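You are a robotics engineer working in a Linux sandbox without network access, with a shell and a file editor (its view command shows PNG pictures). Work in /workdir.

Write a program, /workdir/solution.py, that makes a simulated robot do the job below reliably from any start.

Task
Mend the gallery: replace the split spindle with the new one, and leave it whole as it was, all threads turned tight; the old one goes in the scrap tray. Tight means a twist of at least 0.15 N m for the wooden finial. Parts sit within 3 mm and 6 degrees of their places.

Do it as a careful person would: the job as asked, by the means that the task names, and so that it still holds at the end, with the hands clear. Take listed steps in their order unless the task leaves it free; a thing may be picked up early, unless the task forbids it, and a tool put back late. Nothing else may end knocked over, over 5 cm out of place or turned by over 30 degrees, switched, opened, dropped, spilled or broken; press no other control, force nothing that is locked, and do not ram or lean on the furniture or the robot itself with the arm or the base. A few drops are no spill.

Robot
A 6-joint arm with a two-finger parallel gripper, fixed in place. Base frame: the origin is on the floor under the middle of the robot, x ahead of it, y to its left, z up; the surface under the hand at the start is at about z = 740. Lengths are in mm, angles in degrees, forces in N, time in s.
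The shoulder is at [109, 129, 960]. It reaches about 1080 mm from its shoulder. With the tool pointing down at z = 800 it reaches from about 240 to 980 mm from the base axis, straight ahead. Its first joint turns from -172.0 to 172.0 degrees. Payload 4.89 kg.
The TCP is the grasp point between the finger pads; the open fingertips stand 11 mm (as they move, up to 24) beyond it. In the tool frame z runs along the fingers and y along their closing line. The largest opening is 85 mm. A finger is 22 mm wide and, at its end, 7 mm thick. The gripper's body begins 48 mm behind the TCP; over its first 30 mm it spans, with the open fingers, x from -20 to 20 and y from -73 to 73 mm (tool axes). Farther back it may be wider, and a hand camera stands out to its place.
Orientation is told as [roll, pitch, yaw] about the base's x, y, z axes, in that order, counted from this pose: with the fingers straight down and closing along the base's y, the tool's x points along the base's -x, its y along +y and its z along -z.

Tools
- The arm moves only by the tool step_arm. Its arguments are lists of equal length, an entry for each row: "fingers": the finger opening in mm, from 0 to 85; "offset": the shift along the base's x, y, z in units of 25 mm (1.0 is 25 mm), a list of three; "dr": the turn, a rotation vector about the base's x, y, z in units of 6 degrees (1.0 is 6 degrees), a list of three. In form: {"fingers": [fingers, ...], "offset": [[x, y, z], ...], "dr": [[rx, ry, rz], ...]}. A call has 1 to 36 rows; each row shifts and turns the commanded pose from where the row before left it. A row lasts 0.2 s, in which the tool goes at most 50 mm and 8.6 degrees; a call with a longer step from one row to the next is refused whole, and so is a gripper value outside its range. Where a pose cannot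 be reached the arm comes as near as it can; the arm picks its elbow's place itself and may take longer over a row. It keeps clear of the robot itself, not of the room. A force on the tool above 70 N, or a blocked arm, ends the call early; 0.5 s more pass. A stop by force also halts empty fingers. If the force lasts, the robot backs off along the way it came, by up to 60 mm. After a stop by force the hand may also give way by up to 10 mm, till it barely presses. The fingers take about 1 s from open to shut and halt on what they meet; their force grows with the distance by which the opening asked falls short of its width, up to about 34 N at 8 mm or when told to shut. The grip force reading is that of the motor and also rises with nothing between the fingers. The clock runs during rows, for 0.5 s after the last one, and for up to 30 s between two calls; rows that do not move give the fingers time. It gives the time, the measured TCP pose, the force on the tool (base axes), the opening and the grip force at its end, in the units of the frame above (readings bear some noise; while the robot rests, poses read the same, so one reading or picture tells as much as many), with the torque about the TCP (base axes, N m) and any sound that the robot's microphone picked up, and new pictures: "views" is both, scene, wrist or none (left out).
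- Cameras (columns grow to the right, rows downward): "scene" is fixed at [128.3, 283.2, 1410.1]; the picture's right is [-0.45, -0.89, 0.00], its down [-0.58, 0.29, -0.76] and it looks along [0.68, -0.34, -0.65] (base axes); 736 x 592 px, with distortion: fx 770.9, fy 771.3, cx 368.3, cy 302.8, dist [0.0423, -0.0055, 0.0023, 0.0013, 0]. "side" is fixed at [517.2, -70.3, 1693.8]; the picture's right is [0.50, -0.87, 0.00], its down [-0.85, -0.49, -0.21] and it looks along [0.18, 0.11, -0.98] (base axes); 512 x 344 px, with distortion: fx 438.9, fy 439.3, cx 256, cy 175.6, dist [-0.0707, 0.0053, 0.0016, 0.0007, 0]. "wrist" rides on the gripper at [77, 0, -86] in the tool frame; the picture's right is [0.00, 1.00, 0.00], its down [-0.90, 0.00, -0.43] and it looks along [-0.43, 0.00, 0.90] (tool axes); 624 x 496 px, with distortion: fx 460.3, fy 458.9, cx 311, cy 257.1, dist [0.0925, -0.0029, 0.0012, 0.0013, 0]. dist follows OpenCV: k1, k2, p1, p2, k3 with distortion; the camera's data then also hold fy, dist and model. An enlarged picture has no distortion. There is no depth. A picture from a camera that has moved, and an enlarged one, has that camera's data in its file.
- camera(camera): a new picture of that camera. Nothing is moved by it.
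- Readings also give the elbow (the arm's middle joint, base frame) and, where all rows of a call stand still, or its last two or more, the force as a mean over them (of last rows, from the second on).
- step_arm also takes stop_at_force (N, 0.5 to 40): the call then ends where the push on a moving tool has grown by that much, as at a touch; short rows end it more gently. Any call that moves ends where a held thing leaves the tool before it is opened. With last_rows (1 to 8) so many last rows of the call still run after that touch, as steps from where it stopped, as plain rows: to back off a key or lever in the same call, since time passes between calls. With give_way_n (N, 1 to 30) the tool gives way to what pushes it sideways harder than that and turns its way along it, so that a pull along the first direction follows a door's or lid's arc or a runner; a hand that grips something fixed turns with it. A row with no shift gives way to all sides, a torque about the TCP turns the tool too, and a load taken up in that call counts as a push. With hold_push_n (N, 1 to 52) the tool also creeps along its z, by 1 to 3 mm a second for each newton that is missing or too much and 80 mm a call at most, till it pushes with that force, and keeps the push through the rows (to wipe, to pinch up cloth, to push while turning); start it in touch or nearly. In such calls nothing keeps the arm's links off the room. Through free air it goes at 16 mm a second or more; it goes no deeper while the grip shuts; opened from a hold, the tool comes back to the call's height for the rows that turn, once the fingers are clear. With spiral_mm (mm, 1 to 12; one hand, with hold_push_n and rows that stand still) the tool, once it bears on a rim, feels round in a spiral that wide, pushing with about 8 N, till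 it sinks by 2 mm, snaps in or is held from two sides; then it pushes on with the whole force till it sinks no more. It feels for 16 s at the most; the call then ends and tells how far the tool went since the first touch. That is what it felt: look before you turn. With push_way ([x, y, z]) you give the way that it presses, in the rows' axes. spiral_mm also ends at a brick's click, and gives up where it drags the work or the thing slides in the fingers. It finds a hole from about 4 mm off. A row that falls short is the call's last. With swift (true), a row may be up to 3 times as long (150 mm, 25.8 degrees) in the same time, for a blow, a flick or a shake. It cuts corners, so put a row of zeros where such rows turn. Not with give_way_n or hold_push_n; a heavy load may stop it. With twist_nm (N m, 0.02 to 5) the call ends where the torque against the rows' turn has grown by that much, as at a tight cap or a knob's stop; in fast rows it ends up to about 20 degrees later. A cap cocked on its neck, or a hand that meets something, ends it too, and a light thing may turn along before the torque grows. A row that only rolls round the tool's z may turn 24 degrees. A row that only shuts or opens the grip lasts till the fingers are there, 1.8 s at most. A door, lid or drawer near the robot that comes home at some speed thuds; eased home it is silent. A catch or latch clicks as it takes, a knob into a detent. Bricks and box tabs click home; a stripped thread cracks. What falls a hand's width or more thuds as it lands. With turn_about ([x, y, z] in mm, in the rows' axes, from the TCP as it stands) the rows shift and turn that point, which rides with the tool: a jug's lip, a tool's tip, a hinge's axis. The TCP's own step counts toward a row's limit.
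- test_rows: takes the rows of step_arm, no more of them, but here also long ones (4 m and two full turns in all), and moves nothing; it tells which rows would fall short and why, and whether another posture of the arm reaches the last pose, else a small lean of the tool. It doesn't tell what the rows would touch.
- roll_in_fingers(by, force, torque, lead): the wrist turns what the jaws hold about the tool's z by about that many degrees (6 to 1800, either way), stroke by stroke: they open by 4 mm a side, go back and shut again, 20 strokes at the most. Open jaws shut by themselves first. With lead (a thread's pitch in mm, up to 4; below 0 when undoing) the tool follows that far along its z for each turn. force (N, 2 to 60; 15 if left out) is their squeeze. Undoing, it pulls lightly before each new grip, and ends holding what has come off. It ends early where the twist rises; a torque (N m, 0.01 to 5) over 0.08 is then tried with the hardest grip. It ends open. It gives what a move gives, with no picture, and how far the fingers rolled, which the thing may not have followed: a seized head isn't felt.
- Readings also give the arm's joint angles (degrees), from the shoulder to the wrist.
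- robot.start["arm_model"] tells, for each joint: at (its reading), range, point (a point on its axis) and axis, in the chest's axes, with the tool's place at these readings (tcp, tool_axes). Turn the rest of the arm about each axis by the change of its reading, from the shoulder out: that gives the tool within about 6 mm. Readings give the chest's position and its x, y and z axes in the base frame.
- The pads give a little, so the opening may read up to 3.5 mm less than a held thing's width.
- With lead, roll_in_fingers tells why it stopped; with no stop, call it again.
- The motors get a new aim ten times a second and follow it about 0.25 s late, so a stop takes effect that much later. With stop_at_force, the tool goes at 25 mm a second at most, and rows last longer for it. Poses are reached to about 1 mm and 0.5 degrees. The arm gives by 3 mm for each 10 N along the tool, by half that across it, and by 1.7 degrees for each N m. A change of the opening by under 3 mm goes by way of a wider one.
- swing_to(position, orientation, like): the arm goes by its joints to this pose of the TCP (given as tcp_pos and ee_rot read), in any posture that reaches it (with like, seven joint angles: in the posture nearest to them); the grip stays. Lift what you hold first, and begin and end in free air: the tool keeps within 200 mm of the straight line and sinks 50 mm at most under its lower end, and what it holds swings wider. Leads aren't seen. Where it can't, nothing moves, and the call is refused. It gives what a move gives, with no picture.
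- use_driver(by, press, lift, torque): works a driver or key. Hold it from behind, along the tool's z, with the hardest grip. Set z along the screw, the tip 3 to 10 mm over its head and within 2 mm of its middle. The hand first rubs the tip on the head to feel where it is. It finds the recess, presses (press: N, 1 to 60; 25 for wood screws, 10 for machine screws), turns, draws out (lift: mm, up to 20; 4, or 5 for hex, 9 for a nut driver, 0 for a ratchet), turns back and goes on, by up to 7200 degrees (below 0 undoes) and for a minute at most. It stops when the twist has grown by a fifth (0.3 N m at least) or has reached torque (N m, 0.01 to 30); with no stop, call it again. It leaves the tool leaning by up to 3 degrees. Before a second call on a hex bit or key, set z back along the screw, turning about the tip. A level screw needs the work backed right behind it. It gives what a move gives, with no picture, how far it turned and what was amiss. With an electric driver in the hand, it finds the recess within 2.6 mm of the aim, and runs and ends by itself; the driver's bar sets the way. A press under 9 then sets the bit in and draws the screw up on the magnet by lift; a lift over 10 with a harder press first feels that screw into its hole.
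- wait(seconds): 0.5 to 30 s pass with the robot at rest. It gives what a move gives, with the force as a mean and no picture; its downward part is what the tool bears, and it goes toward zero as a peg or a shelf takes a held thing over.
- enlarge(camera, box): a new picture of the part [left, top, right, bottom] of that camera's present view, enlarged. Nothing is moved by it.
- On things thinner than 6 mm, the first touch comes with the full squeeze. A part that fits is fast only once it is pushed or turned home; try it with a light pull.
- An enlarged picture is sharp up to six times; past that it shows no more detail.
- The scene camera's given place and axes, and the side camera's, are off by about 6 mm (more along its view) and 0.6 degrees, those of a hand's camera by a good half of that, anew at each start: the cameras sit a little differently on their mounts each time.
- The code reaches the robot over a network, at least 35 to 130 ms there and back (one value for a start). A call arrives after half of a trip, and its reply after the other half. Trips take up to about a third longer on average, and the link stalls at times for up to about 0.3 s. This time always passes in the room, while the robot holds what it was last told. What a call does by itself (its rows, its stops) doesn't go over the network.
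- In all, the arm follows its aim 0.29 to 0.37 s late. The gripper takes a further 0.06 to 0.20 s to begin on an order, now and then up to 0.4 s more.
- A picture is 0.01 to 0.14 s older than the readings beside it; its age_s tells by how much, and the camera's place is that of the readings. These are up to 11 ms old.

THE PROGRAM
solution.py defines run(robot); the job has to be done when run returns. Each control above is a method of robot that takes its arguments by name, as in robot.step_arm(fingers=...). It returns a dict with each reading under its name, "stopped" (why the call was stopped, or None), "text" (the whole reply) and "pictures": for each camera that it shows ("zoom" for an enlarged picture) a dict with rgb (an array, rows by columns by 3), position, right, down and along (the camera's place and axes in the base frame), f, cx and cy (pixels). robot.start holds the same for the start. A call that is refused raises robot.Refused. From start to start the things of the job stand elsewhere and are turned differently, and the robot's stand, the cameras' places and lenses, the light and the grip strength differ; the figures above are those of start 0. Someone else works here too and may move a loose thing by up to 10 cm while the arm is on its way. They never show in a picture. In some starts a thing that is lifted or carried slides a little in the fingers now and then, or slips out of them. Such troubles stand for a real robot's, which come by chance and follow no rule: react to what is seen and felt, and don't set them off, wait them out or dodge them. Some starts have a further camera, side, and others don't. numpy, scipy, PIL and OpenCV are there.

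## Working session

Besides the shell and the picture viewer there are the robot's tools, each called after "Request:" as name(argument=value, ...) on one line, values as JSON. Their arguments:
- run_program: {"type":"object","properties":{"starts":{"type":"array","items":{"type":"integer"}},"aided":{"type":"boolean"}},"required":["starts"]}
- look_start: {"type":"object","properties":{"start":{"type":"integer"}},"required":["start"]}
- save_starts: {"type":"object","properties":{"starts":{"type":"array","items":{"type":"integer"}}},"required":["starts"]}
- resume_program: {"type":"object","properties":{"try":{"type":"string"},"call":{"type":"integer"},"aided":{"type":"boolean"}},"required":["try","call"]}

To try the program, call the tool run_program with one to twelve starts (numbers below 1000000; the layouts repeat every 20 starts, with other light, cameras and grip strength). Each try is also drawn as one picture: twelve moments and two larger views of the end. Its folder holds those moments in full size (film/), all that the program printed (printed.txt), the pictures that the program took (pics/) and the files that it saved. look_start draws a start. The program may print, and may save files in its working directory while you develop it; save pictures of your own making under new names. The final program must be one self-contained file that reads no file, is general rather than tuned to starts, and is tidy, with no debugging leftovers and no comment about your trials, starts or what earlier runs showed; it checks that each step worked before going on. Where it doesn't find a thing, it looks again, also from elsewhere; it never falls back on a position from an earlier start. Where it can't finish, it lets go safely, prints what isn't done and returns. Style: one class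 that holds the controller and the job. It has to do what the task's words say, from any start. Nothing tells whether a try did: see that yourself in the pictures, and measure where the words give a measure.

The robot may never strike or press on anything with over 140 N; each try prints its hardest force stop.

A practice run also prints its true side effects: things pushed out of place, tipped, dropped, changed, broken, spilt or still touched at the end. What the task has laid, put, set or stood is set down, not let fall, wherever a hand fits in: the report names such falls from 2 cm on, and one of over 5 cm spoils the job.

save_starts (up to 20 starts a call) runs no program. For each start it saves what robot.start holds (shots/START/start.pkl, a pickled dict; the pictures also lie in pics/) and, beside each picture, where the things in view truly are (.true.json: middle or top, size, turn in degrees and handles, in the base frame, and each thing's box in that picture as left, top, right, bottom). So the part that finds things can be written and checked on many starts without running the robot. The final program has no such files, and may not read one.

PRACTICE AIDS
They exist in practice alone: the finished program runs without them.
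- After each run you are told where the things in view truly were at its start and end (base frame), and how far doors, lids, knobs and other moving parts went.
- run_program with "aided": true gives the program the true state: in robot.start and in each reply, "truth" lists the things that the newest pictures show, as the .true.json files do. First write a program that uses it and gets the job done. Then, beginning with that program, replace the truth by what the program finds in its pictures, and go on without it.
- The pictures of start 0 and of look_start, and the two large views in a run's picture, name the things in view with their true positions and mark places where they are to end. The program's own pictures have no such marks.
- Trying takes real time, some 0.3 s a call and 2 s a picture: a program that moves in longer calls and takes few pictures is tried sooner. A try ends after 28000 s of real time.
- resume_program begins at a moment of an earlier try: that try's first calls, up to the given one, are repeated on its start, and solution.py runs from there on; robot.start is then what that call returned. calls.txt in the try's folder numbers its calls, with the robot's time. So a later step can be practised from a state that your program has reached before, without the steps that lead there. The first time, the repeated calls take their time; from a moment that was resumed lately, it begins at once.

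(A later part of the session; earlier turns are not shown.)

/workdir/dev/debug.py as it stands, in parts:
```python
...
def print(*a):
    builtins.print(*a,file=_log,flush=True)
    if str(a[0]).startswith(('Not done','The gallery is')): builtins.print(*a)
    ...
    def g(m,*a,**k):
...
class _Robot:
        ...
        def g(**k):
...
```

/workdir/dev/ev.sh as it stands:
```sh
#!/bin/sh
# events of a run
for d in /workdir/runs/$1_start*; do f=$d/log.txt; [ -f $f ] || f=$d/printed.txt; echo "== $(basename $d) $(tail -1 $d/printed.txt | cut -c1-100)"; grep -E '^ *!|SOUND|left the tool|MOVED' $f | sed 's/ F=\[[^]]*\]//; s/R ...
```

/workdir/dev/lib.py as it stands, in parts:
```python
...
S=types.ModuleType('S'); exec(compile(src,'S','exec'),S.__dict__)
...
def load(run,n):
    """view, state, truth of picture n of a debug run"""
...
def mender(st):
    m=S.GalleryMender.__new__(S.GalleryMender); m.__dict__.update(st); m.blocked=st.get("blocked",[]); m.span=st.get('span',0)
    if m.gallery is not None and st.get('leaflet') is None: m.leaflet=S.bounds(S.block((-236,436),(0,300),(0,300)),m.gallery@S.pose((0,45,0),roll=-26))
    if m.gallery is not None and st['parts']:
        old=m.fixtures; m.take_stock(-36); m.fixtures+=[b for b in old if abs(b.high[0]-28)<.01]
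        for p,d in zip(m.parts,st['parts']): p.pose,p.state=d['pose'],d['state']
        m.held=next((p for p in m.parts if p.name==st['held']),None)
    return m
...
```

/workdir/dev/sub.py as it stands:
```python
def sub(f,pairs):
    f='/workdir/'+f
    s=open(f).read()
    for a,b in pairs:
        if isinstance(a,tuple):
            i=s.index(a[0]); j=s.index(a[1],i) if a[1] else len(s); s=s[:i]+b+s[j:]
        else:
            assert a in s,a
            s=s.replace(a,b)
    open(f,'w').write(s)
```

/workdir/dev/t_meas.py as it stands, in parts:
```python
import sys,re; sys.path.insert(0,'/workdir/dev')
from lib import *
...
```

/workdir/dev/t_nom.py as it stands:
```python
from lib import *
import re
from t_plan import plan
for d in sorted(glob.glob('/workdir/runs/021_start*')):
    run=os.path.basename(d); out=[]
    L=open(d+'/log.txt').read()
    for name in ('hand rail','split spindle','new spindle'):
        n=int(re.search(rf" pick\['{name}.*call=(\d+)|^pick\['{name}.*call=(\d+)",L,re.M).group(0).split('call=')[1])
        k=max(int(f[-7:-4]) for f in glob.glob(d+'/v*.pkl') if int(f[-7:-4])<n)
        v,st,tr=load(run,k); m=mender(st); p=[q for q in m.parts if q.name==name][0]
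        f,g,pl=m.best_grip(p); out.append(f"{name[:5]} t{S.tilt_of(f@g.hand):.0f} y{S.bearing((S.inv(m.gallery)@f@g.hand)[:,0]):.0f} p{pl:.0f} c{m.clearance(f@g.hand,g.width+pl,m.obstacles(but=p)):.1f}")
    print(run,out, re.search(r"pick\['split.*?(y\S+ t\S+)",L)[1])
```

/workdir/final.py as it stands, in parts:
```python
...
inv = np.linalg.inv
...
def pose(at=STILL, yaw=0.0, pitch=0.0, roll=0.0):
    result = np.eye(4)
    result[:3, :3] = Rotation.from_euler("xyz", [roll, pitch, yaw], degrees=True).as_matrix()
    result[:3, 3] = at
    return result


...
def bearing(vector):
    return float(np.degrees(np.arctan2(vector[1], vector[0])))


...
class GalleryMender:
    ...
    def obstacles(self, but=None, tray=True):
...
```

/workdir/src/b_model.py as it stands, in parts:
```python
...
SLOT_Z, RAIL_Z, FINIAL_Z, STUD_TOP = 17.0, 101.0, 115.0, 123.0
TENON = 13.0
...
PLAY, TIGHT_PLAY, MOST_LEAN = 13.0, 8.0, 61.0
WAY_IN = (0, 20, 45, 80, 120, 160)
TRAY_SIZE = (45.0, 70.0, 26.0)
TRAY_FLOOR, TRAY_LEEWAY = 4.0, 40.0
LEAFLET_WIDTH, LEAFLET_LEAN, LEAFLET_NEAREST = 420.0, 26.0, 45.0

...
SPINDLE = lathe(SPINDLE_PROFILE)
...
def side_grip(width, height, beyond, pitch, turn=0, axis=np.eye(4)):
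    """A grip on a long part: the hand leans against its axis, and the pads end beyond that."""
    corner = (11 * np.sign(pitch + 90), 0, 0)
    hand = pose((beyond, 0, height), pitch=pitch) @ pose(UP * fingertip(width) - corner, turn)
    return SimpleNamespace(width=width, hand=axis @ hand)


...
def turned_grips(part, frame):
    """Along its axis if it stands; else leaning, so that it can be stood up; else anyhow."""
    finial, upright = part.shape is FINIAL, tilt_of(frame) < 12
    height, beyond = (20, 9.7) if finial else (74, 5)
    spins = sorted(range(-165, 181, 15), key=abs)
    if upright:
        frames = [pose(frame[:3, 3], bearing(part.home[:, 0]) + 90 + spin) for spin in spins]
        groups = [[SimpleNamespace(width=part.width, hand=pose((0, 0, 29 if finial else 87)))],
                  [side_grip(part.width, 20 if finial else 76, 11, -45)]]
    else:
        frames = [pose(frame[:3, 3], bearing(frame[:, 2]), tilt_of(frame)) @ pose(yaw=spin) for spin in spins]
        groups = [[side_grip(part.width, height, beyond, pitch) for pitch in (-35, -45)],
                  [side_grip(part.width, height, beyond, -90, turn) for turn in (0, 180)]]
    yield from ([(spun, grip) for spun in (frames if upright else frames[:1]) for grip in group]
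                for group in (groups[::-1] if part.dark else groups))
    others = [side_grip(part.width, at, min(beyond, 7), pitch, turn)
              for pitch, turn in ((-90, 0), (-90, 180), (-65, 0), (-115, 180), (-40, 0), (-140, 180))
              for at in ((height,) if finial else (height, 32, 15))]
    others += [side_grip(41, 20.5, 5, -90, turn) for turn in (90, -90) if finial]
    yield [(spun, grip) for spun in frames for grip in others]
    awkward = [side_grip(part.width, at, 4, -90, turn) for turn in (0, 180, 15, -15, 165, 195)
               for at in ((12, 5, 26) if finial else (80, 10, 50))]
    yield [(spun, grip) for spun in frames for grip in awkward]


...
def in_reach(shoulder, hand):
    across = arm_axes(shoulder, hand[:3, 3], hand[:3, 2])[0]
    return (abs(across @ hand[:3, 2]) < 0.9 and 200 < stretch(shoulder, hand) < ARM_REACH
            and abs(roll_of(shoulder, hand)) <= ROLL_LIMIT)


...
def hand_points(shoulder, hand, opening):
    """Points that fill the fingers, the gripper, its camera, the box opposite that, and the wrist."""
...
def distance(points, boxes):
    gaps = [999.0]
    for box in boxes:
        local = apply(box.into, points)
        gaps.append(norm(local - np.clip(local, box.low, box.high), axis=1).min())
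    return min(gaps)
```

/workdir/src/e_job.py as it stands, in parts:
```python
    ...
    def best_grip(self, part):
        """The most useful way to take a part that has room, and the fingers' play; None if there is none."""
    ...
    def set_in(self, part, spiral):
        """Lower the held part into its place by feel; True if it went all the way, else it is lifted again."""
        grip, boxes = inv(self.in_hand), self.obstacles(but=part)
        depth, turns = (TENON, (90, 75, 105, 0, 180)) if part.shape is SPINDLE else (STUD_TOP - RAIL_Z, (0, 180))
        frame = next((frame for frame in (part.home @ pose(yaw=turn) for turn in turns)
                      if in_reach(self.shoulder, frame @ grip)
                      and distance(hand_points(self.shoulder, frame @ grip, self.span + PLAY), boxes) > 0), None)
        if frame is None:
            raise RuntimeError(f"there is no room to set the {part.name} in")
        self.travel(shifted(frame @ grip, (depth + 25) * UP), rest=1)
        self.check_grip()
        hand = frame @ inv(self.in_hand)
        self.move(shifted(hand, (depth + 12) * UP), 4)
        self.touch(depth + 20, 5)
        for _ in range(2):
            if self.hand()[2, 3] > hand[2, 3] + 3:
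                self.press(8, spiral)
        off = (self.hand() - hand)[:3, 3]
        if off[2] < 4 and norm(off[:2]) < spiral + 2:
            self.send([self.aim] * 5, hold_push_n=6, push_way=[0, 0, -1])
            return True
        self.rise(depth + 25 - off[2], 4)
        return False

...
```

Request:
run_program(starts=[620,621,623,626,628,632,633,634,636,637,638,639], aided=true)

```text
start 620: the program ran to its end; ended at 713 s after 407 calls; force stops 0; side effects: none; picture: runs/032_start620/film.png
truly, at the start (base frame, mm): spindle middle [639.0, 146.0, 803.0], turned -45.0 degrees; spindle middle [491.0, 124.0, 794.0], turned -45.0 degrees; spindle middle [689.0, 95.0, 803.0], turned -45.0 degrees; spindle middle [715.0, 70.0, 803.0], turned -45.0 degrees; spindle middle [740.0, 45.0, 803.0], turned -45.0 degrees; gallery hand rail middle [689.0, 95.0, 848.0], turned -45.0 degrees; wooden finial middle [612.0, 173.0, 875.0], turned -45.0 degrees; wooden finial middle [767.0, 18.0, 875.0], turned -45.0 degrees; split spindle middle [664.0, 121.0, 803.0], turned -45.0 degrees; scrap tray top [810.0, -124.0, 744.0], turned -45.0 degrees; scrap tray middle [810.0, -124.0, 753.0], turned -45.0 degrees
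truly, at the end (base frame, mm): spindle middle [638.0, 146.0, 803.0], turned -45.0 degrees; spindle middle [664.0, 121.0, 803.0], turned -45.0 degrees; spindle middle [689.0, 95.0, 803.0], turned -45.0 degrees; spindle middle [715.0, 70.0, 803.0], turned -45.0 degrees; spindle middle [740.0, 45.0, 803.0], turned -45.0 degrees; gallery hand rail middle [689.0, 95.0, 848.0], turned -45.0 degrees; wooden finial middle [612.0, 173.0, 875.0], turned 112.0 degrees; wooden finial middle [767.0, 18.0, 875.0], turned 99.0 degrees; split spindle middle [808.0, -123.0, 751.0], turned -42.0 degrees; scrap tray top [810.0, -124.0, 744.0], turned -45.0 degrees; scrap tray middle [810.0, -124.0, 753.0], turned -45.0 degrees; gallery leaflet middle [908.0, 177.0, 873.0], turned -61.0 degrees
The gallery is mended.

start 621: the program ran to its end; ended at 693 s after 403 calls; force stops 0; side effects: none; picture: runs/032_start621/film.png
truly, at the start (base frame, mm): spindle middle [198.0, 655.0, 803.0], turned 0.0 degrees; spindle middle [110.0, 535.0, 794.0], turned 0.0 degrees; spindle middle [270.0, 655.0, 803.0], turned 0.0 degrees; spindle middle [306.0, 655.0, 803.0], turned 0.0 degrees; spindle middle [342.0, 655.0, 803.0], turned 0.0 degrees; gallery hand rail middle [270.0, 655.0, 848.0], turned 0.0 degrees; wooden finial middle [160.0, 655.0, 875.0], turned 0.0 degrees; wooden finial middle [380.0, 655.0, 875.0], turned 0.0 degrees; split spindle middle [234.0, 655.0, 803.0], turned 0.0 degrees; scrap tray top [420.0, 569.0, 744.0], turned -86.0 degrees; scrap tray middle [420.0, 569.0, 753.0], turned -86.0 degrees
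truly, at the end (base frame, mm): spindle middle [198.0, 655.0, 803.0], turned 0.0 degrees; spindle middle [234.0, 655.0, 803.0], turned -1.0 degrees; spindle middle [270.0, 655.0, 803.0], turned 0.0 degrees; spindle middle [306.0, 655.0, 803.0], turned 0.0 degrees; spindle middle [342.0, 655.0, 803.0], turned 0.0 degrees; gallery hand rail middle [270.0, 655.0, 848.0], turned 0.0 degrees; wooden finial middle [160.0, 655.0, 875.0], turned 55.0 degrees; wooden finial middle [380.0, 655.0, 875.0], turned 156.0 degrees; split spindle middle [419.0, 569.0, 751.0], turned 83.0 degrees; scrap tray top [420.0, 569.0, 744.0], turned -86.0 degrees; scrap tray middle [420.0, 569.0, 753.0], turned -86.0 degrees; gallery leaflet middle [437.0, 867.0, 873.0], turned -14.0 degrees
The gallery is mended.

start 623: the program ran to its end; ended at 746 s after 406 calls; force stops 0; side effects: none; picture: runs/032_start623/film.png
truly, at the start (base frame, mm): spindle middle [639.0, 76.0, 803.0], turned -45.0 degrees; spindle middle [491.0, 53.0, 794.0], turned -45.0 degrees; spindle middle [689.0, 25.0, 803.0], turned -45.0 degrees; spindle middle [715.0, -1.0, 803.0], turned -45.0 degrees; spindle middle [740.0, -26.0, 803.0], turned -45.0 degrees; gallery hand rail middle [689.0, 25.0, 848.0], turned -45.0 degrees; wooden finial middle [612.0, 103.0, 875.0], turned -45.0 degrees; wooden finial middle [767.0, -53.0, 875.0], turned -45.0 degrees; split spindle middle [664.0, 50.0, 803.0], turned -45.0 degrees; scrap tray top [827.0, -129.0, 744.0], turned 129.0 degrees
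truly, at the end (base frame, mm): spindle middle [638.0, 76.0, 803.0], turned -45.0 degrees; spindle middle [664.0, 50.0, 803.0], turned -28.0 degrees; spindle middle [689.0, 25.0, 803.0], turned -45.0 degrees; spindle middle [715.0, -1.0, 803.0], turned -45.0 degrees; spindle middle [740.0, -26.0, 803.0], turned -45.0 degrees; gallery hand rail middle [689.0, 25.0, 848.0], turned -45.0 degrees; wooden finial middle [612.0, 103.0, 875.0], turned 3.0 degrees; wooden finial middle [767.0, -53.0, 875.0], turned 98.0 degrees; split spindle middle [824.0, -131.0, 751.0], turned 116.0 degrees; scrap tray top [827.0, -129.0, 744.0], turned 129.0 degrees; scrap tray middle [827.0, -129.0, 753.0], turned 129.0 degrees; gallery leaflet middle [898.0, 103.0, 873.0], turned -40.0 degrees
The gallery is mended.

start 626: the program ran to its end; ended at 735 s after 427 calls; force stops 0; side effects: none; picture: runs/032_start626/film.png
truly, at the start (base frame, mm): spindle middle [398.0, 705.0, 803.0], turned 0.0 degrees; spindle middle [310.0, 585.0, 794.0], turned 0.0 degrees; spindle middle [470.0, 705.0, 803.0], turned 0.0 degrees; spindle middle [506.0, 705.0, 803.0], turned 0.0 degrees; spindle middle [542.0, 705.0, 803.0], turned 0.0 degrees; gallery hand rail middle [470.0, 705.0, 848.0], turned 0.0 degrees; wooden finial middle [360.0, 705.0, 875.0], turned 0.0 degrees; wooden finial middle [580.0, 705.0, 875.0], turned 0.0 degrees; split spindle middle [434.0, 705.0, 803.0], turned 0.0 degrees; scrap tray top [710.0, 635.0, 744.0], turned 0.0 degrees
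truly, at the end (base frame, mm): spindle middle [398.0, 705.0, 803.0], turned 0.0 degrees; spindle middle [434.0, 705.0, 803.0], turned 0.0 degrees; spindle middle [470.0, 705.0, 803.0], turned 0.0 degrees; spindle middle [506.0, 705.0, 803.0], turned 0.0 degrees; spindle middle [542.0, 705.0, 803.0], turned 0.0 degrees; gallery hand rail middle [470.0, 705.0, 848.0], turned 0.0 degrees; wooden finial middle [360.0, 705.0, 875.0], turned 155.0 degrees; wooden finial middle [580.0, 705.0, 875.0], turned 155.0 degrees; split spindle middle [710.0, 634.0, 751.0], turned 174.0 degrees; scrap tray top [710.0, 635.0, 744.0], turned 0.0 degrees; scrap tray middle [710.0, 635.0, 753.0], turned 0.0 degrees
The gallery is mended.

start 628: the program ran to its end; ended at 723 s after 403 calls; force stops 0; side effects: none; picture: runs/032_start628/film.png
truly, at the start (base frame, mm): spindle middle [709.0, 217.0, 803.0], turned -45.0 degrees; spindle middle [562.0, 194.0, 794.0], turned -45.0 degrees; spindle middle [760.0, 166.0, 803.0], turned -45.0 degrees; spindle middle [786.0, 141.0, 803.0], turned -45.0 degrees; spindle middle [811.0, 115.0, 803.0], turned -45.0 degrees; gallery hand rail middle [760.0, 166.0, 848.0], turned -45.0 degrees; wooden finial middle [682.0, 244.0, 875.0], turned -45.0 degrees; wooden finial middle [838.0, 88.0, 875.0], turned -45.0 degrees; split spindle middle [735.0, 192.0, 803.0], turned -45.0 degrees; scrap tray top [880.0, -53.0, 744.0], turned -45.0 degrees
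truly, at the end (base frame, mm): spindle middle [709.0, 217.0, 803.0], turned -45.0 degrees; spindle middle [735.0, 191.0, 803.0], turned -45.0 degrees; spindle middle [760.0, 166.0, 803.0], turned -45.0 degrees; spindle middle [786.0, 141.0, 803.0], turned -45.0 degrees; spindle middle [811.0, 115.0, 803.0], turned -45.0 degrees; gallery hand rail middle [760.0, 166.0, 848.0], turned -45.0 degrees; wooden finial middle [682.0, 244.0, 875.0], turned 120.0 degrees; wooden finial middle [838.0, 88.0, 875.0], turned 108.0 degrees; split spindle middle [880.0, -55.0, 751.0], turned -34.0 degrees; scrap tray top [880.0, -53.0, 744.0], turned -45.0 degrees; scrap tray middle [880.0, -53.0, 753.0], turned -45.0 degrees; gallery leaflet middle [979.0, 281.0, 873.0], turned -28.0 degrees
The gallery is mended.

start 632: the program ran to its end; ended at 720 s after 407 calls; force stops 0; side effects: none; picture: runs/032_start632/film.png
truly, at the start (base frame, mm): spindle middle [505.0, -348.0, 803.0], turned -90.0 degrees; spindle middle [385.0, -260.0, 794.0], turned -90.0 degrees; spindle middle [505.0, -420.0, 803.0], turned -90.0 degrees; spindle middle [505.0, -456.0, 803.0], turned -90.0 degrees; spindle middle [505.0, -492.0, 803.0], turned -90.0 degrees; gallery hand rail middle [505.0, -420.0, 848.0], turned -90.0 degrees; wooden finial middle [505.0, -310.0, 875.0], turned -90.0 degrees; wooden finial middle [505.0, -530.0, 875.0], turned -90.0 degrees; split spindle middle [505.0, -384.0, 803.0], turned -90.0 degrees; scrap tray top [393.0, -477.0, 744.0], turned -14.0 degrees
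truly, at the end (base frame, mm): spindle middle [505.0, -348.0, 803.0], turned -90.0 degrees; spindle middle [505.0, -384.0, 803.0], turned -90.0 degrees; spindle middle [505.0, -420.0, 803.0], turned -90.0 degrees; spindle middle [505.0, -456.0, 803.0], turned -90.0 degrees; spindle middle [505.0, -492.0, 803.0], turned -90.0 degrees; gallery hand rail middle [505.0, -419.0, 848.0], turned -90.0 degrees; wooden finial middle [505.0, -310.0, 875.0], turned 24.0 degrees; wooden finial middle [505.0, -530.0, 875.0], turned 127.0 degrees; split spindle middle [392.0, -479.0, 751.0], turned -5.0 degrees; scrap tray top [393.0, -477.0, 744.0], turned -14.0 degrees; scrap tray middle [393.0, -477.0, 753.0], turned -14.0 degrees; gallery leaflet middle [726.0, -543.0, 873.0], turned -94.0 degrees
The gallery is mended.

start 633: the program ran to its end; ended at 728 s after 411 calls; force stops 0; side effects: none; picture: runs/032_start633/film.png
truly, at the start (base frame, mm): spindle middle [298.0, 655.0, 803.0], turned 0.0 degrees; spindle middle [210.0, 535.0, 794.0], turned 0.0 degrees; spindle middle [370.0, 655.0, 803.0], turned 0.0 degrees; spindle middle [406.0, 655.0, 803.0], turned 0.0 degrees; spindle middle [442.0, 655.0, 803.0], turned 0.0 degrees; gallery hand rail middle [370.0, 655.0, 848.0], turned 0.0 degrees; wooden finial middle [260.0, 655.0, 875.0], turned 0.0 degrees; wooden finial middle [480.0, 655.0, 875.0], turned 0.0 degrees; split spindle middle [334.0, 655.0, 803.0], turned 0.0 degrees; scrap tray top [610.0, 585.0, 744.0], turned 0.0 degrees
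truly, at the end (base frame, mm): spindle middle [298.0, 655.0, 803.0], turned 0.0 degrees; spindle middle [334.0, 655.0, 803.0], turned 0.0 degrees; spindle middle [370.0, 655.0, 803.0], turned 0.0 degrees; spindle middle [406.0, 655.0, 803.0], turned 0.0 degrees; spindle middle [442.0, 655.0, 803.0], turned 0.0 degrees; gallery hand rail middle [370.0, 655.0, 848.0], turned 0.0 degrees; wooden finial middle [260.0, 655.0, 875.0], turned 157.0 degrees; wooden finial middle [480.0, 655.0, 875.0], turned 160.0 degrees; split spindle middle [610.0, 582.0, 751.0], turned 53.0 degrees; scrap tray top [610.0, 585.0, 744.0], turned 0.0 degrees; scrap tray middle [610.0, 585.0, 753.0], turned 0.0 degrees
The gallery is mended.

start 634: the program ran to its end; ended at 730 s after 408 calls; force stops 0; side effects: none; picture: runs/032_start634/film.png
truly, at the start (base frame, mm): spindle middle [709.0, 217.0, 803.0], turned -45.0 degrees; spindle middle [562.0, 194.0, 794.0], turned -45.0 degrees; spindle middle [760.0, 166.0, 803.0], turned -45.0 degrees; spindle middle [786.0, 141.0, 803.0], turned -45.0 degrees; spindle middle [811.0, 115.0, 803.0], turned -45.0 degrees; gallery hand rail middle [760.0, 166.0, 848.0], turned -45.0 degrees; wooden finial middle [682.0, 244.0, 875.0], turned -45.0 degrees; wooden finial middle [838.0, 88.0, 875.0], turned -45.0 degrees; split spindle middle [735.0, 192.0, 803.0], turned -45.0 degrees; scrap tray top [880.0, -53.0, 744.0], turned -45.0 degrees
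truly, at the end (base frame, mm): spindle middle [709.0, 217.0, 803.0], turned -45.0 degrees; spindle middle [734.0, 191.0, 803.0], turned -29.0 degrees; spindle middle [760.0, 166.0, 803.0], turned -45.0 degrees; spindle middle [786.0, 141.0, 803.0], turned -45.0 degrees; spindle middle [811.0, 115.0, 803.0], turned -45.0 degrees; gallery hand rail middle [760.0, 166.0, 848.0], turned -45.0 degrees; wooden finial middle [682.0, 244.0, 875.0], turned 107.0 degrees; wooden finial middle [838.0, 88.0, 875.0], turned 105.0 degrees; split spindle middle [882.0, -53.0, 751.0], turned 132.0 degrees; scrap tray top [880.0, -53.0, 744.0], turned -45.0 degrees; scrap tray middle [880.0, -53.0, 753.0], turned -45.0 degrees
The gallery is mended.

start 636: the program ran to its end; ended at 758 s after 427 calls; force stops 0; side effects: none; picture: runs/032_start636/film.png
truly, at the start (base frame, mm): spindle middle [605.0, -198.0, 803.0], turned -90.0 degrees; spindle middle [485.0, -110.0, 794.0], turned -90.0 degrees; spindle middle [605.0, -270.0, 803.0], turned -90.0 degrees; spindle middle [605.0, -306.0, 803.0], turned -90.0 degrees; spindle middle [605.0, -342.0, 803.0], turned -90.0 degrees; gallery hand rail middle [605.0, -270.0, 848.0], turned -90.0 degrees; wooden finial middle [605.0, -160.0, 875.0], turned -90.0 degrees; wooden finial middle [605.0, -380.0, 875.0], turned -90.0 degrees; split spindle middle [605.0, -234.0, 803.0], turned -90.0 degrees; scrap tray top [509.0, -409.0, 744.0], turned 3.0 degrees
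truly, at the end (base frame, mm): spindle middle [605.0, -198.0, 803.0], turned -90.0 degrees; spindle middle [605.0, -234.0, 803.0], turned -90.0 degrees; spindle middle [605.0, -270.0, 803.0], turned -90.0 degrees; spindle middle [605.0, -306.0, 803.0], turned -90.0 degrees; spindle middle [605.0, -342.0, 803.0], turned -90.0 degrees; gallery hand rail middle [605.0, -270.0, 848.0], turned -90.0 degrees; wooden finial middle [605.0, -160.0, 875.0], turned 7.0 degrees; wooden finial middle [605.0, -380.0, 875.0], turned 64.0 degrees; split spindle middle [519.0, -408.0, 751.0], turned -177.0 degrees; scrap tray top [509.0, -409.0, 744.0], turned 3.0 degrees; scrap tray middle [509.0, -409.0, 753.0], turned 3.0 degrees; gallery leaflet middle [838.0, -395.0, 873.0], turned -97.0 degrees
The gallery is mended.

start 637: the program ran to its end; ended at 722 s after 404 calls; force stops 0; side effects: none; picture: runs/032_start637/film.png
truly, at the start (base frame, mm): spindle middle [248.0, 605.0, 803.0], turned 0.0 degrees; spindle middle [160.0, 485.0, 794.0], turned 0.0 degrees; spindle middle [320.0, 605.0, 803.0], turned 0.0 degrees; spindle middle [356.0, 605.0, 803.0], turned 0.0 degrees; spindle middle [392.0, 605.0, 803.0], turned 0.0 degrees; gallery hand rail middle [320.0, 605.0, 848.0], turned 0.0 degrees; wooden finial middle [210.0, 605.0, 875.0], turned 0.0 degrees; wooden finial middle [430.0, 605.0, 875.0], turned 0.0 degrees; split spindle middle [284.0, 605.0, 803.0], turned 0.0 degrees; scrap tray top [288.0, 448.0, 744.0], turned -83.0 degrees; scrap tray middle [288.0, 448.0, 753.0], turned -83.0 degrees
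truly, at the end (base frame, mm): spindle middle [248.0, 605.0, 803.0], turned 0.0 degrees; spindle middle [284.0, 605.0, 803.0], turned 0.0 degrees; spindle middle [320.0, 605.0, 803.0], turned 0.0 degrees; spindle middle [356.0, 605.0, 803.0], turned 0.0 degrees; spindle middle [392.0, 605.0, 803.0], turned 0.0 degrees; gallery hand rail middle [320.0, 605.0, 848.0], turned 0.0 degrees; wooden finial middle [210.0, 605.0, 875.0], turned 160.0 degrees; wooden finial middle [430.0, 605.0, 875.0], turned 65.0 degrees; split spindle middle [286.0, 448.0, 751.0], turned 93.0 degrees; scrap tray top [288.0, 448.0, 744.0], turned -83.0 degrees; scrap tray middle [288.0, 448.0, 753.0], turned -83.0 degrees
The gallery is mended.

start 638: the program ran to its end; ended at 756 s after 414 calls; force stops 0; side effects: none; picture: runs/032_start638/film.png
truly, at the start (base frame, mm): spindle middle [298.0, 655.0, 803.0], turned 0.0 degrees; spindle middle [210.0, 535.0, 794.0], turned 0.0 degrees; spindle middle [370.0, 655.0, 803.0], turned 0.0 degrees; spindle middle [406.0, 655.0, 803.0], turned 0.0 degrees; spindle middle [442.0, 655.0, 803.0], turned 0.0 degrees; gallery hand rail middle [370.0, 655.0, 848.0], turned 0.0 degrees; wooden finial middle [260.0, 655.0, 875.0], turned 0.0 degrees; wooden finial middle [480.0, 655.0, 875.0], turned 0.0 degrees; split spindle middle [334.0, 655.0, 803.0], turned 0.0 degrees; scrap tray top [610.0, 585.0, 744.0], turned 0.0 degrees
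truly, at the end (base frame, mm): spindle middle [298.0, 655.0, 803.0], turned 0.0 degrees; spindle middle [334.0, 655.0, 803.0], turned 16.0 degrees; spindle middle [370.0, 655.0, 803.0], turned 0.0 degrees; spindle middle [406.0, 655.0, 803.0], turned 0.0 degrees; spindle middle [442.0, 655.0, 803.0], turned 0.0 degrees; gallery hand rail middle [371.0, 655.0, 848.0], turned 0.0 degrees; wooden finial middle [260.0, 655.0, 875.0], turned 164.0 degrees; wooden finial middle [480.0, 655.0, 875.0], turned 148.0 degrees; split spindle middle [611.0, 583.0, 751.0], turned 47.0 degrees; scrap tray top [610.0, 585.0, 744.0], turned 0.0 degrees; scrap tray middle [610.0, 585.0, 753.0], turned 0.0 degrees; gallery leaflet middle [449.0, 877.0, 873.0], turned -12.0 degrees
The gallery is mended.

start 639: the program ran to its end; ended at 718 s after 407 calls; force stops 0; side effects: none; picture: runs/032_start639/film.png
truly, at the start (base frame, mm): spindle middle [398.0, 605.0, 803.0], turned 0.0 degrees; spindle middle [310.0, 485.0, 794.0], turned 0.0 degrees; spindle middle [470.0, 605.0, 803.0], turned 0.0 degrees; spindle middle [506.0, 605.0, 803.0], turned 0.0 degrees; spindle middle [542.0, 605.0, 803.0], turned 0.0 degrees; gallery hand rail middle [470.0, 605.0, 848.0], turned 0.0 degrees; wooden finial middle [360.0, 605.0, 875.0], turned 0.0 degrees; wooden finial middle [580.0, 605.0, 875.0], turned 0.0 degrees; split spindle middle [434.0, 605.0, 803.0], turned 0.0 degrees; scrap tray top [710.0, 535.0, 744.0], turned 0.0 degrees
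truly, at the end (base frame, mm): spindle middle [398.0, 605.0, 803.0], turned 0.0 degrees; spindle middle [434.0, 605.0, 803.0], turned 14.0 degrees; spindle middle [470.0, 605.0, 803.0], turned 0.0 degrees; spindle middle [506.0, 605.0, 803.0], turned 0.0 degrees; spindle middle [542.0, 605.0, 803.0], turned 0.0 degrees; gallery hand rail middle [471.0, 605.0, 848.0], turned 0.0 degrees; wooden finial middle [360.0, 605.0, 875.0], turned 155.0 degrees; wooden finial middle [580.0, 605.0, 875.0], turned 145.0 degrees; split spindle middle [711.0, 532.0, 751.0], turned 171.0 degrees; scrap tray top [710.0, 535.0, 744.0], turned 0.0 degrees; scrap tray middle [710.0, 535.0, 753.0], turned 0.0 degrees; gallery leaflet middle [515.0, 845.0, 873.0], turned 11.0 degrees
The gallery is mended.
```

```bash
cd /workdir; cp -r src dev/src_032; dev/ev.sh 032; for r in 623 634 638 639 620 621; do echo $r; grep -B4 "set_in\['new" runs/032_start$r/log.txt | grep -v -e fit -e truth | sed 's/ cpu=.*//' | cut -c1-170; done
```

```text
== 032_start620 The gallery is mended.
== 032_start621 The gallery is mended.
== 032_start623 The gallery is mended.
== 032_start626 The gallery is mended.
 !pick['right finial', '', '', 13.0] t=586.2 call=345 hand=[ 108.2 -139.2   74.1] y90.0 t0.1 o=36.4 ('the right finial has been moved')
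!screw_on['right finial'] t=586.2 call=345 hand=[ 108.2 -139.2   74.1] y90.0 t0.1 o=36.4 ('the right finial has been moved')
== 032_start628 The gallery is mended.
== 032_start632 The gallery is mended.
== 032_start633 The gallery is mended.
== 032_start634 The gallery is mended.
== 032_start636 The gallery is mended.
      STOP step_arm stopped in row 18: the held thing left the tool; the commanded pose is now the measured one
!pick['hand rail', '', '', 13.0] t=302.2 call=160 hand=[-35.1  -0.1 158.8] y-0.1 t0.1 o=0.1 ('the hand rail slipped from the fingers')
== 032_start637 The gallery is mended.
== 032_start638 The gallery is mended.
== 032_start639 The gallery is mended.
623
  check_grip[] t=387.4 call=219 hand=[-35.7  -1.8 141.4] y90.0 t0.2 o=12.9 F=[ 0.  -0.1  0.5] r= pose=[-35.7  -0.2  55.3] y90.0 t0.2 held
  touch[33.0, 5] t=391.3 call=221 hand=[-36.4  -2.1 112.6] y90.1 t0.4 o=12.9 F=[-0.5 -0.4  0.5] r=True 
  press[8, 3] t=409.4 call=222 hand=[-37.7  -1.3  99.7] y88.7 t0.7 o=12.7 F=[ 0.1 -0.1  7.4] r= 
 set_in['new spindle', 3] t=411.1 call=223 hand=[-37.6  -1.   99.7] y89.7 t0.8 o=12.7 F=[ 2.2 -3.2  6.3] r=True 
634
  check_grip[] t=383.9 call=222 hand=[-34.7  -0.3 142.4] y89.7 t0.1 o=12.9 F=[-0.5 -0.3 -0.1] r= pose=[-34.6  -0.6  55.2] y89.7 t0.1 held
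  touch[33.0, 5] t=387.7 call=224 hand=[-35.1   0.7 114.4] y90.2 t0.1 o=12.9 F=[0.3 0.8 0.3] r=True 
  press[8, 3] t=405.6 call=225 hand=[-36.1  -1.2 101.1] y89.9 t0.5 o=12.3 F=[-1.1  0.9  7.5] r= 
 set_in['new spindle', 3] t=407.3 call=226 hand=[-36.7  -1.2 101.1] y89.9 t0.6 o=12.3 F=[ 1.3 -1.3  5.7] r=True 
638
  check_grip[] t=383.7 call=221 hand=[-36.6  -0.9 139.5] y89.9 t0.0 o=12.2 F=[-0.4 -0.1  0.2] r= pose=[-36.6  -0.4  53.4] y89.9 t0.0 held
  touch[33.0, 5] t=387.2 call=223 hand=[-35.1  -0.4 119.1] y89.9 t0.1 o=12.2 F=[0.3 0.2 0.1] r=True 
  press[8, 3] t=404.5 call=224 hand=[-37.    0.4 116. ] y91.2 t0.4 o=12.2 F=[-0.2 -0.1  7.8] r= 
  press[8, 3] t=421.4 call=225 hand=[-36.5   2.2 112.6] y88.8 t0.1 o=12.2 F=[ 0.6 -0.2  7.8] r= 
 set_in['new spindle', 3] t=423.8 call=226 hand=[-36.4   2.7 137.9] y89.8 t0.0 o=12.2 F=[-0.6  0.2 -0.1] r=False 
  check_grip[] t=425.8 call=229 hand=[-35.4  -0.3 141.2] y90.3 t0.0 o=12.2 F=[ 0.  -0.3 -0.8] r= pose=[-35.5  -1.   46.4] y90.3 t0.1 held
  touch[33.0, 5] t=429.9 call=231 hand=[-35.8   0.6 112.4] y90.3 t0.1 o=12.2 F=[0.1 0.2 0.2] r=True 
 set_in['new spindle', 5] t=431.6 call=232 hand=[-35.8   0.7 112.4] y90.3 t0.0 o=12.2 F=[-0.5 -0.9  5.9] r=True 
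639
  check_grip[] t=386.8 call=222 hand=[-34.3  -1.1 140.1] y89.8 t0.1 o=12.4 F=[ 0.   0.6 -0.2] r= pose=[-34.3  -0.4  53.5] y89.8 t0.1 held
  touch[33.0, 5] t=391.2 call=224 hand=[-34.9  -0.5 102.6] y90.3 t0.3 o=12.4 F=[-1.3  1.2  0. ] r=True 
 set_in['new spindle', 3] t=392.9 call=225 hand=[-34.9  -0.4 102.6] y90.3 t0.2 o=12.4 F=[-2.8 -0.7  5.8] r=True 
620
  check_grip[] t=382.3 call=222 hand=[-37.5   0.3 141.9] y89.9 t0.0 o=13.0 F=[-0.3 -0.9  0.8] r= pose=[-37.5   0.5  54.3] y89.9 t0.0 held
  touch[33.0, 5] t=386.7 call=224 hand=[-35.8   0.4 104.8] y89.9 t0.0 o=13.0 F=[-0.5  0.3  0.7] r=True 
 set_in['new spindle', 3] t=388.4 call=225 hand=[-35.8   0.4 104.8] y89.9 t0.0 o=13.0 F=[-1.4  0.1  5.2] r=True 
621
  check_grip[] t=369.1 call=219 hand=[-37.4   2.  142.3] y89.8 t0.1 o=13.0 F=[-0.3 -0.5  0.4] r= pose=[-37.4   1.6  55.3] y89.8 t0.1 held
  touch[33.0, 5] t=373.5 call=221 hand=[-36.    1.5 103.7] y89.8 t0.1 o=13.0 F=[ 0.4 -0.2  0.3] r=True 
 set_in['new spindle', 3] t=375.2 call=222 hand=[-35.9   1.6 103.7] y89.8 t0.0 o=13.0 F=[-0.5 -1.   5.7] r=True 
```

```bash
cd /workdir; export OMP_NUM_THREADS=1; cat > /tmp/e.py <<'E'
import sys; sys.path.insert(0,'/workdir/dev')
from sub import sub
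sub('src/b_model.py',[("""        frames = [pose(frame[:3, 3], bearing(part.home[:, 0]) + 90 + spin) for spin in spins]
""","""        facing = bearing(part.home[:, 0]) + (90 if finial else SPINDLE_TURNS[0])
        frames = [pose(frame[:3, 3], facing + spin) for spin in spins]
"""),
("WAY_IN = (0, 20, 45, 80, 120, 160)\n","WAY_IN = (0, 20, 45, 80, 120, 160)\n# Headings of the hand at a slot; the fingers have the most room between the spindles on the diagonal.\nSPINDLE_TURNS = (45, 90, 135, 75, 105, 0, 180)\n")])
sub('src/e_job.py',[(("        depth, turns = (TENON, (90, 75","            raise RuntimeError(f\"there is no room to set"),
'''        depth, turns = (TENON, SPINDLE_TURNS) if part.shape is SPINDLE else (STUD_TOP - RAIL_Z, (0, 180))
        frames = [part.home @ pose(yaw=turn) for turn in turns]
        room, frame = max(((min(distance(hand_points(self.shoulder, frame @ grip, self.span + PLAY), boxes), 2)
                            * in_reach(self.shoulder, frame @ grip), frame) for frame in frames), key=first)
        if room == 0:
''')])
E
python /tmp/e.py; cat > /tmp/c.py <<'E'
import sys; sys.path.insert(0,'/workdir/dev')
from lib import *
for d in sorted(glob.glob('/workdir/runs/032_*')):
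    run=d.split('/')[-1]; n=int(sorted(glob.glob(d+'/v*.pkl'))[16][-7:-4]); m=mender(load(run,n)[1])
    for p in m.finials+[m.rail,m.old]: p.state='lost'
    p=m.new; f,g,pl=m.best_grip(p); out=f"{run} y{S.bearing((S.inv(m.gallery)@f@g.hand)[:,0]):.0f} "
    boxes=m.obstacles(but=p)
    for grip in (g.hand,S.side_grip(13,74,5,-35).hand,S.side_grip(13,74,5,-45).hand):
        out+=' | '+' '.join(f"{S.distance(S.hand_points(m.shoulder,p.home@S.pose(yaw=t)@grip,26),boxes)*S.in_reach(m.shoulder,p.home@S.pose(yaw=t)@grip):.1f}" for t in S.SPINDLE_TURNS)
    print(out)
E
python /tmp/c.py; python dev/t_nom.py | head -4
```

```text
032_start620 y45  | 4.0 0.7 4.0 0.0 0.0 17.6 17.6 | 0.0 1.9 0.0 0.0 0.0 5.9 3.7 | 0.0 0.8 0.0 0.0 0.0 2.1 0.0
032_start621 y45  | 4.0 0.7 4.0 0.0 0.0 17.6 17.6 | 0.0 1.9 0.0 0.0 0.0 5.9 3.7 | 0.0 0.8 0.0 0.0 0.0 2.1 0.0
032_start623 y45  | 4.0 0.7 4.0 0.0 0.0 17.6 17.6 | 0.0 1.9 0.0 0.0 0.0 5.9 3.7 | 0.0 0.8 0.0 0.0 0.0 2.1 0.0
032_start626 y45  | 4.0 0.7 4.0 0.0 0.0 17.6 17.6 | 0.0 1.9 0.0 0.0 0.0 5.9 3.7 | 0.0 0.8 0.0 0.0 0.0 2.1 0.0
032_start628 y45  | 4.0 0.7 4.0 0.0 0.0 17.6 17.6 | 0.0 1.9 0.0 0.0 0.0 5.9 3.7 | 0.0 0.8 0.0 0.0 0.0 2.1 0.0
032_start632 y45  | 4.0 0.7 4.0 0.0 0.0 17.6 17.6 | 0.0 1.9 0.0 0.0 0.0 5.9 3.7 | 0.0 0.8 0.0 0.0 0.0 2.1 0.0
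032_start633 y45  | 4.0 0.7 4.0 0.0 0.0 17.6 17.6 | 0.0 1.9 0.0 0.0 0.0 5.9 3.7 | 0.0 0.8 0.0 0.0 0.0 2.1 0.0
032_start634 y45  | 4.0 0.7 4.0 0.0 0.0 17.6 17.6 | 0.0 1.9 0.0 0.0 0.0 5.9 3.7 | 0.0 0.8 0.0 0.0 0.0 2.1 0.0
032_start636 y45  | 4.0 0.7 4.0 0.0 0.0 17.6 17.6 | 0.0 1.9 0.0 0.0 0.0 5.9 3.7 | 0.0 0.8 0.0 0.0 0.0 2.1 0.0
032_start637 y45  | 4.0 0.7 4.0 0.0 0.0 17.6 17.6 | 0.0 1.9 0.0 0.0 0.0 5.9 3.7 | 0.0 0.8 0.0 0.0 0.0 2.1 0.0
032_start638 y45  | 4.0 0.7 4.0 0.0 0.0 17.6 17.6 | 0.0 1.9 0.0 0.0 0.0 5.9 3.7 | 0.0 0.8 0.0 0.0 0.0 2.1 0.0
032_start639 y45  | 4.0 0.7 4.0 0.0 0.0 17.6 17.6 | 0.0 1.9 0.0 0.0 0.0 5.9 3.7 | 0.0 0.8 0.0 0.0 0.0 2.1 0.0
021_start300 ['hand  t0 y0 p13 c12.2', 'split t45 y0 p13 c5.8', 'new s t0 y45 p13 c51.3'] y-0.1 t45.1
021_start301 ['hand  t0 y0 p13 c12.2', 'split t45 y-0 p13 c5.8', 'new s t0 y45 p13 c44.3'] y0.1 t45.0
021_start302 ['hand  t0 y-0 p13 c12.2', 'split t45 y0 p13 c5.8', 'new s t0 y45 p13 c48.5'] y-0.0 t45.0
021_start303 ['hand  t0 y0 p13 c12.2', 'split t45 y0 p13 c5.8', 'new s t0 y45 p13 c45.5'] y0.1 t44.8
```

```bash
cd /workdir; export OMP_NUM_THREADS=1; cat > /tmp/e.py <<'E'
import sys; sys.path.insert(0,'/workdir/dev')
from sub import sub
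sub('src/b_model.py',[("# Headings of the hand at a slot; the fingers have the most room between the spindles on the diagonal.\nSPINDLE_TURNS = (45, 90, 135, 75, 105, 0, 180)\n","SPINDLE_TURNS = (45, 90, 135, 75, 105, 0, 180)\n")])
sub('src/e_job.py',[(("        frames = [part.home @ pose(yaw=turn) for turn in turns]","            raise RuntimeError(f\"there is no room to set"),
'''        frame = next((frame for frame in (part.home @ pose(yaw=turn) for turn in turns)
                      if in_reach(self.shoulder, frame @ grip)
                      and distance(hand_points(self.shoulder, frame @ grip, self.span + PLAY), boxes) > 0), None)
        if frame is None:
''')])
E
python /tmp/e.py; ./build.sh debug
```

```text
1540 final.py
```

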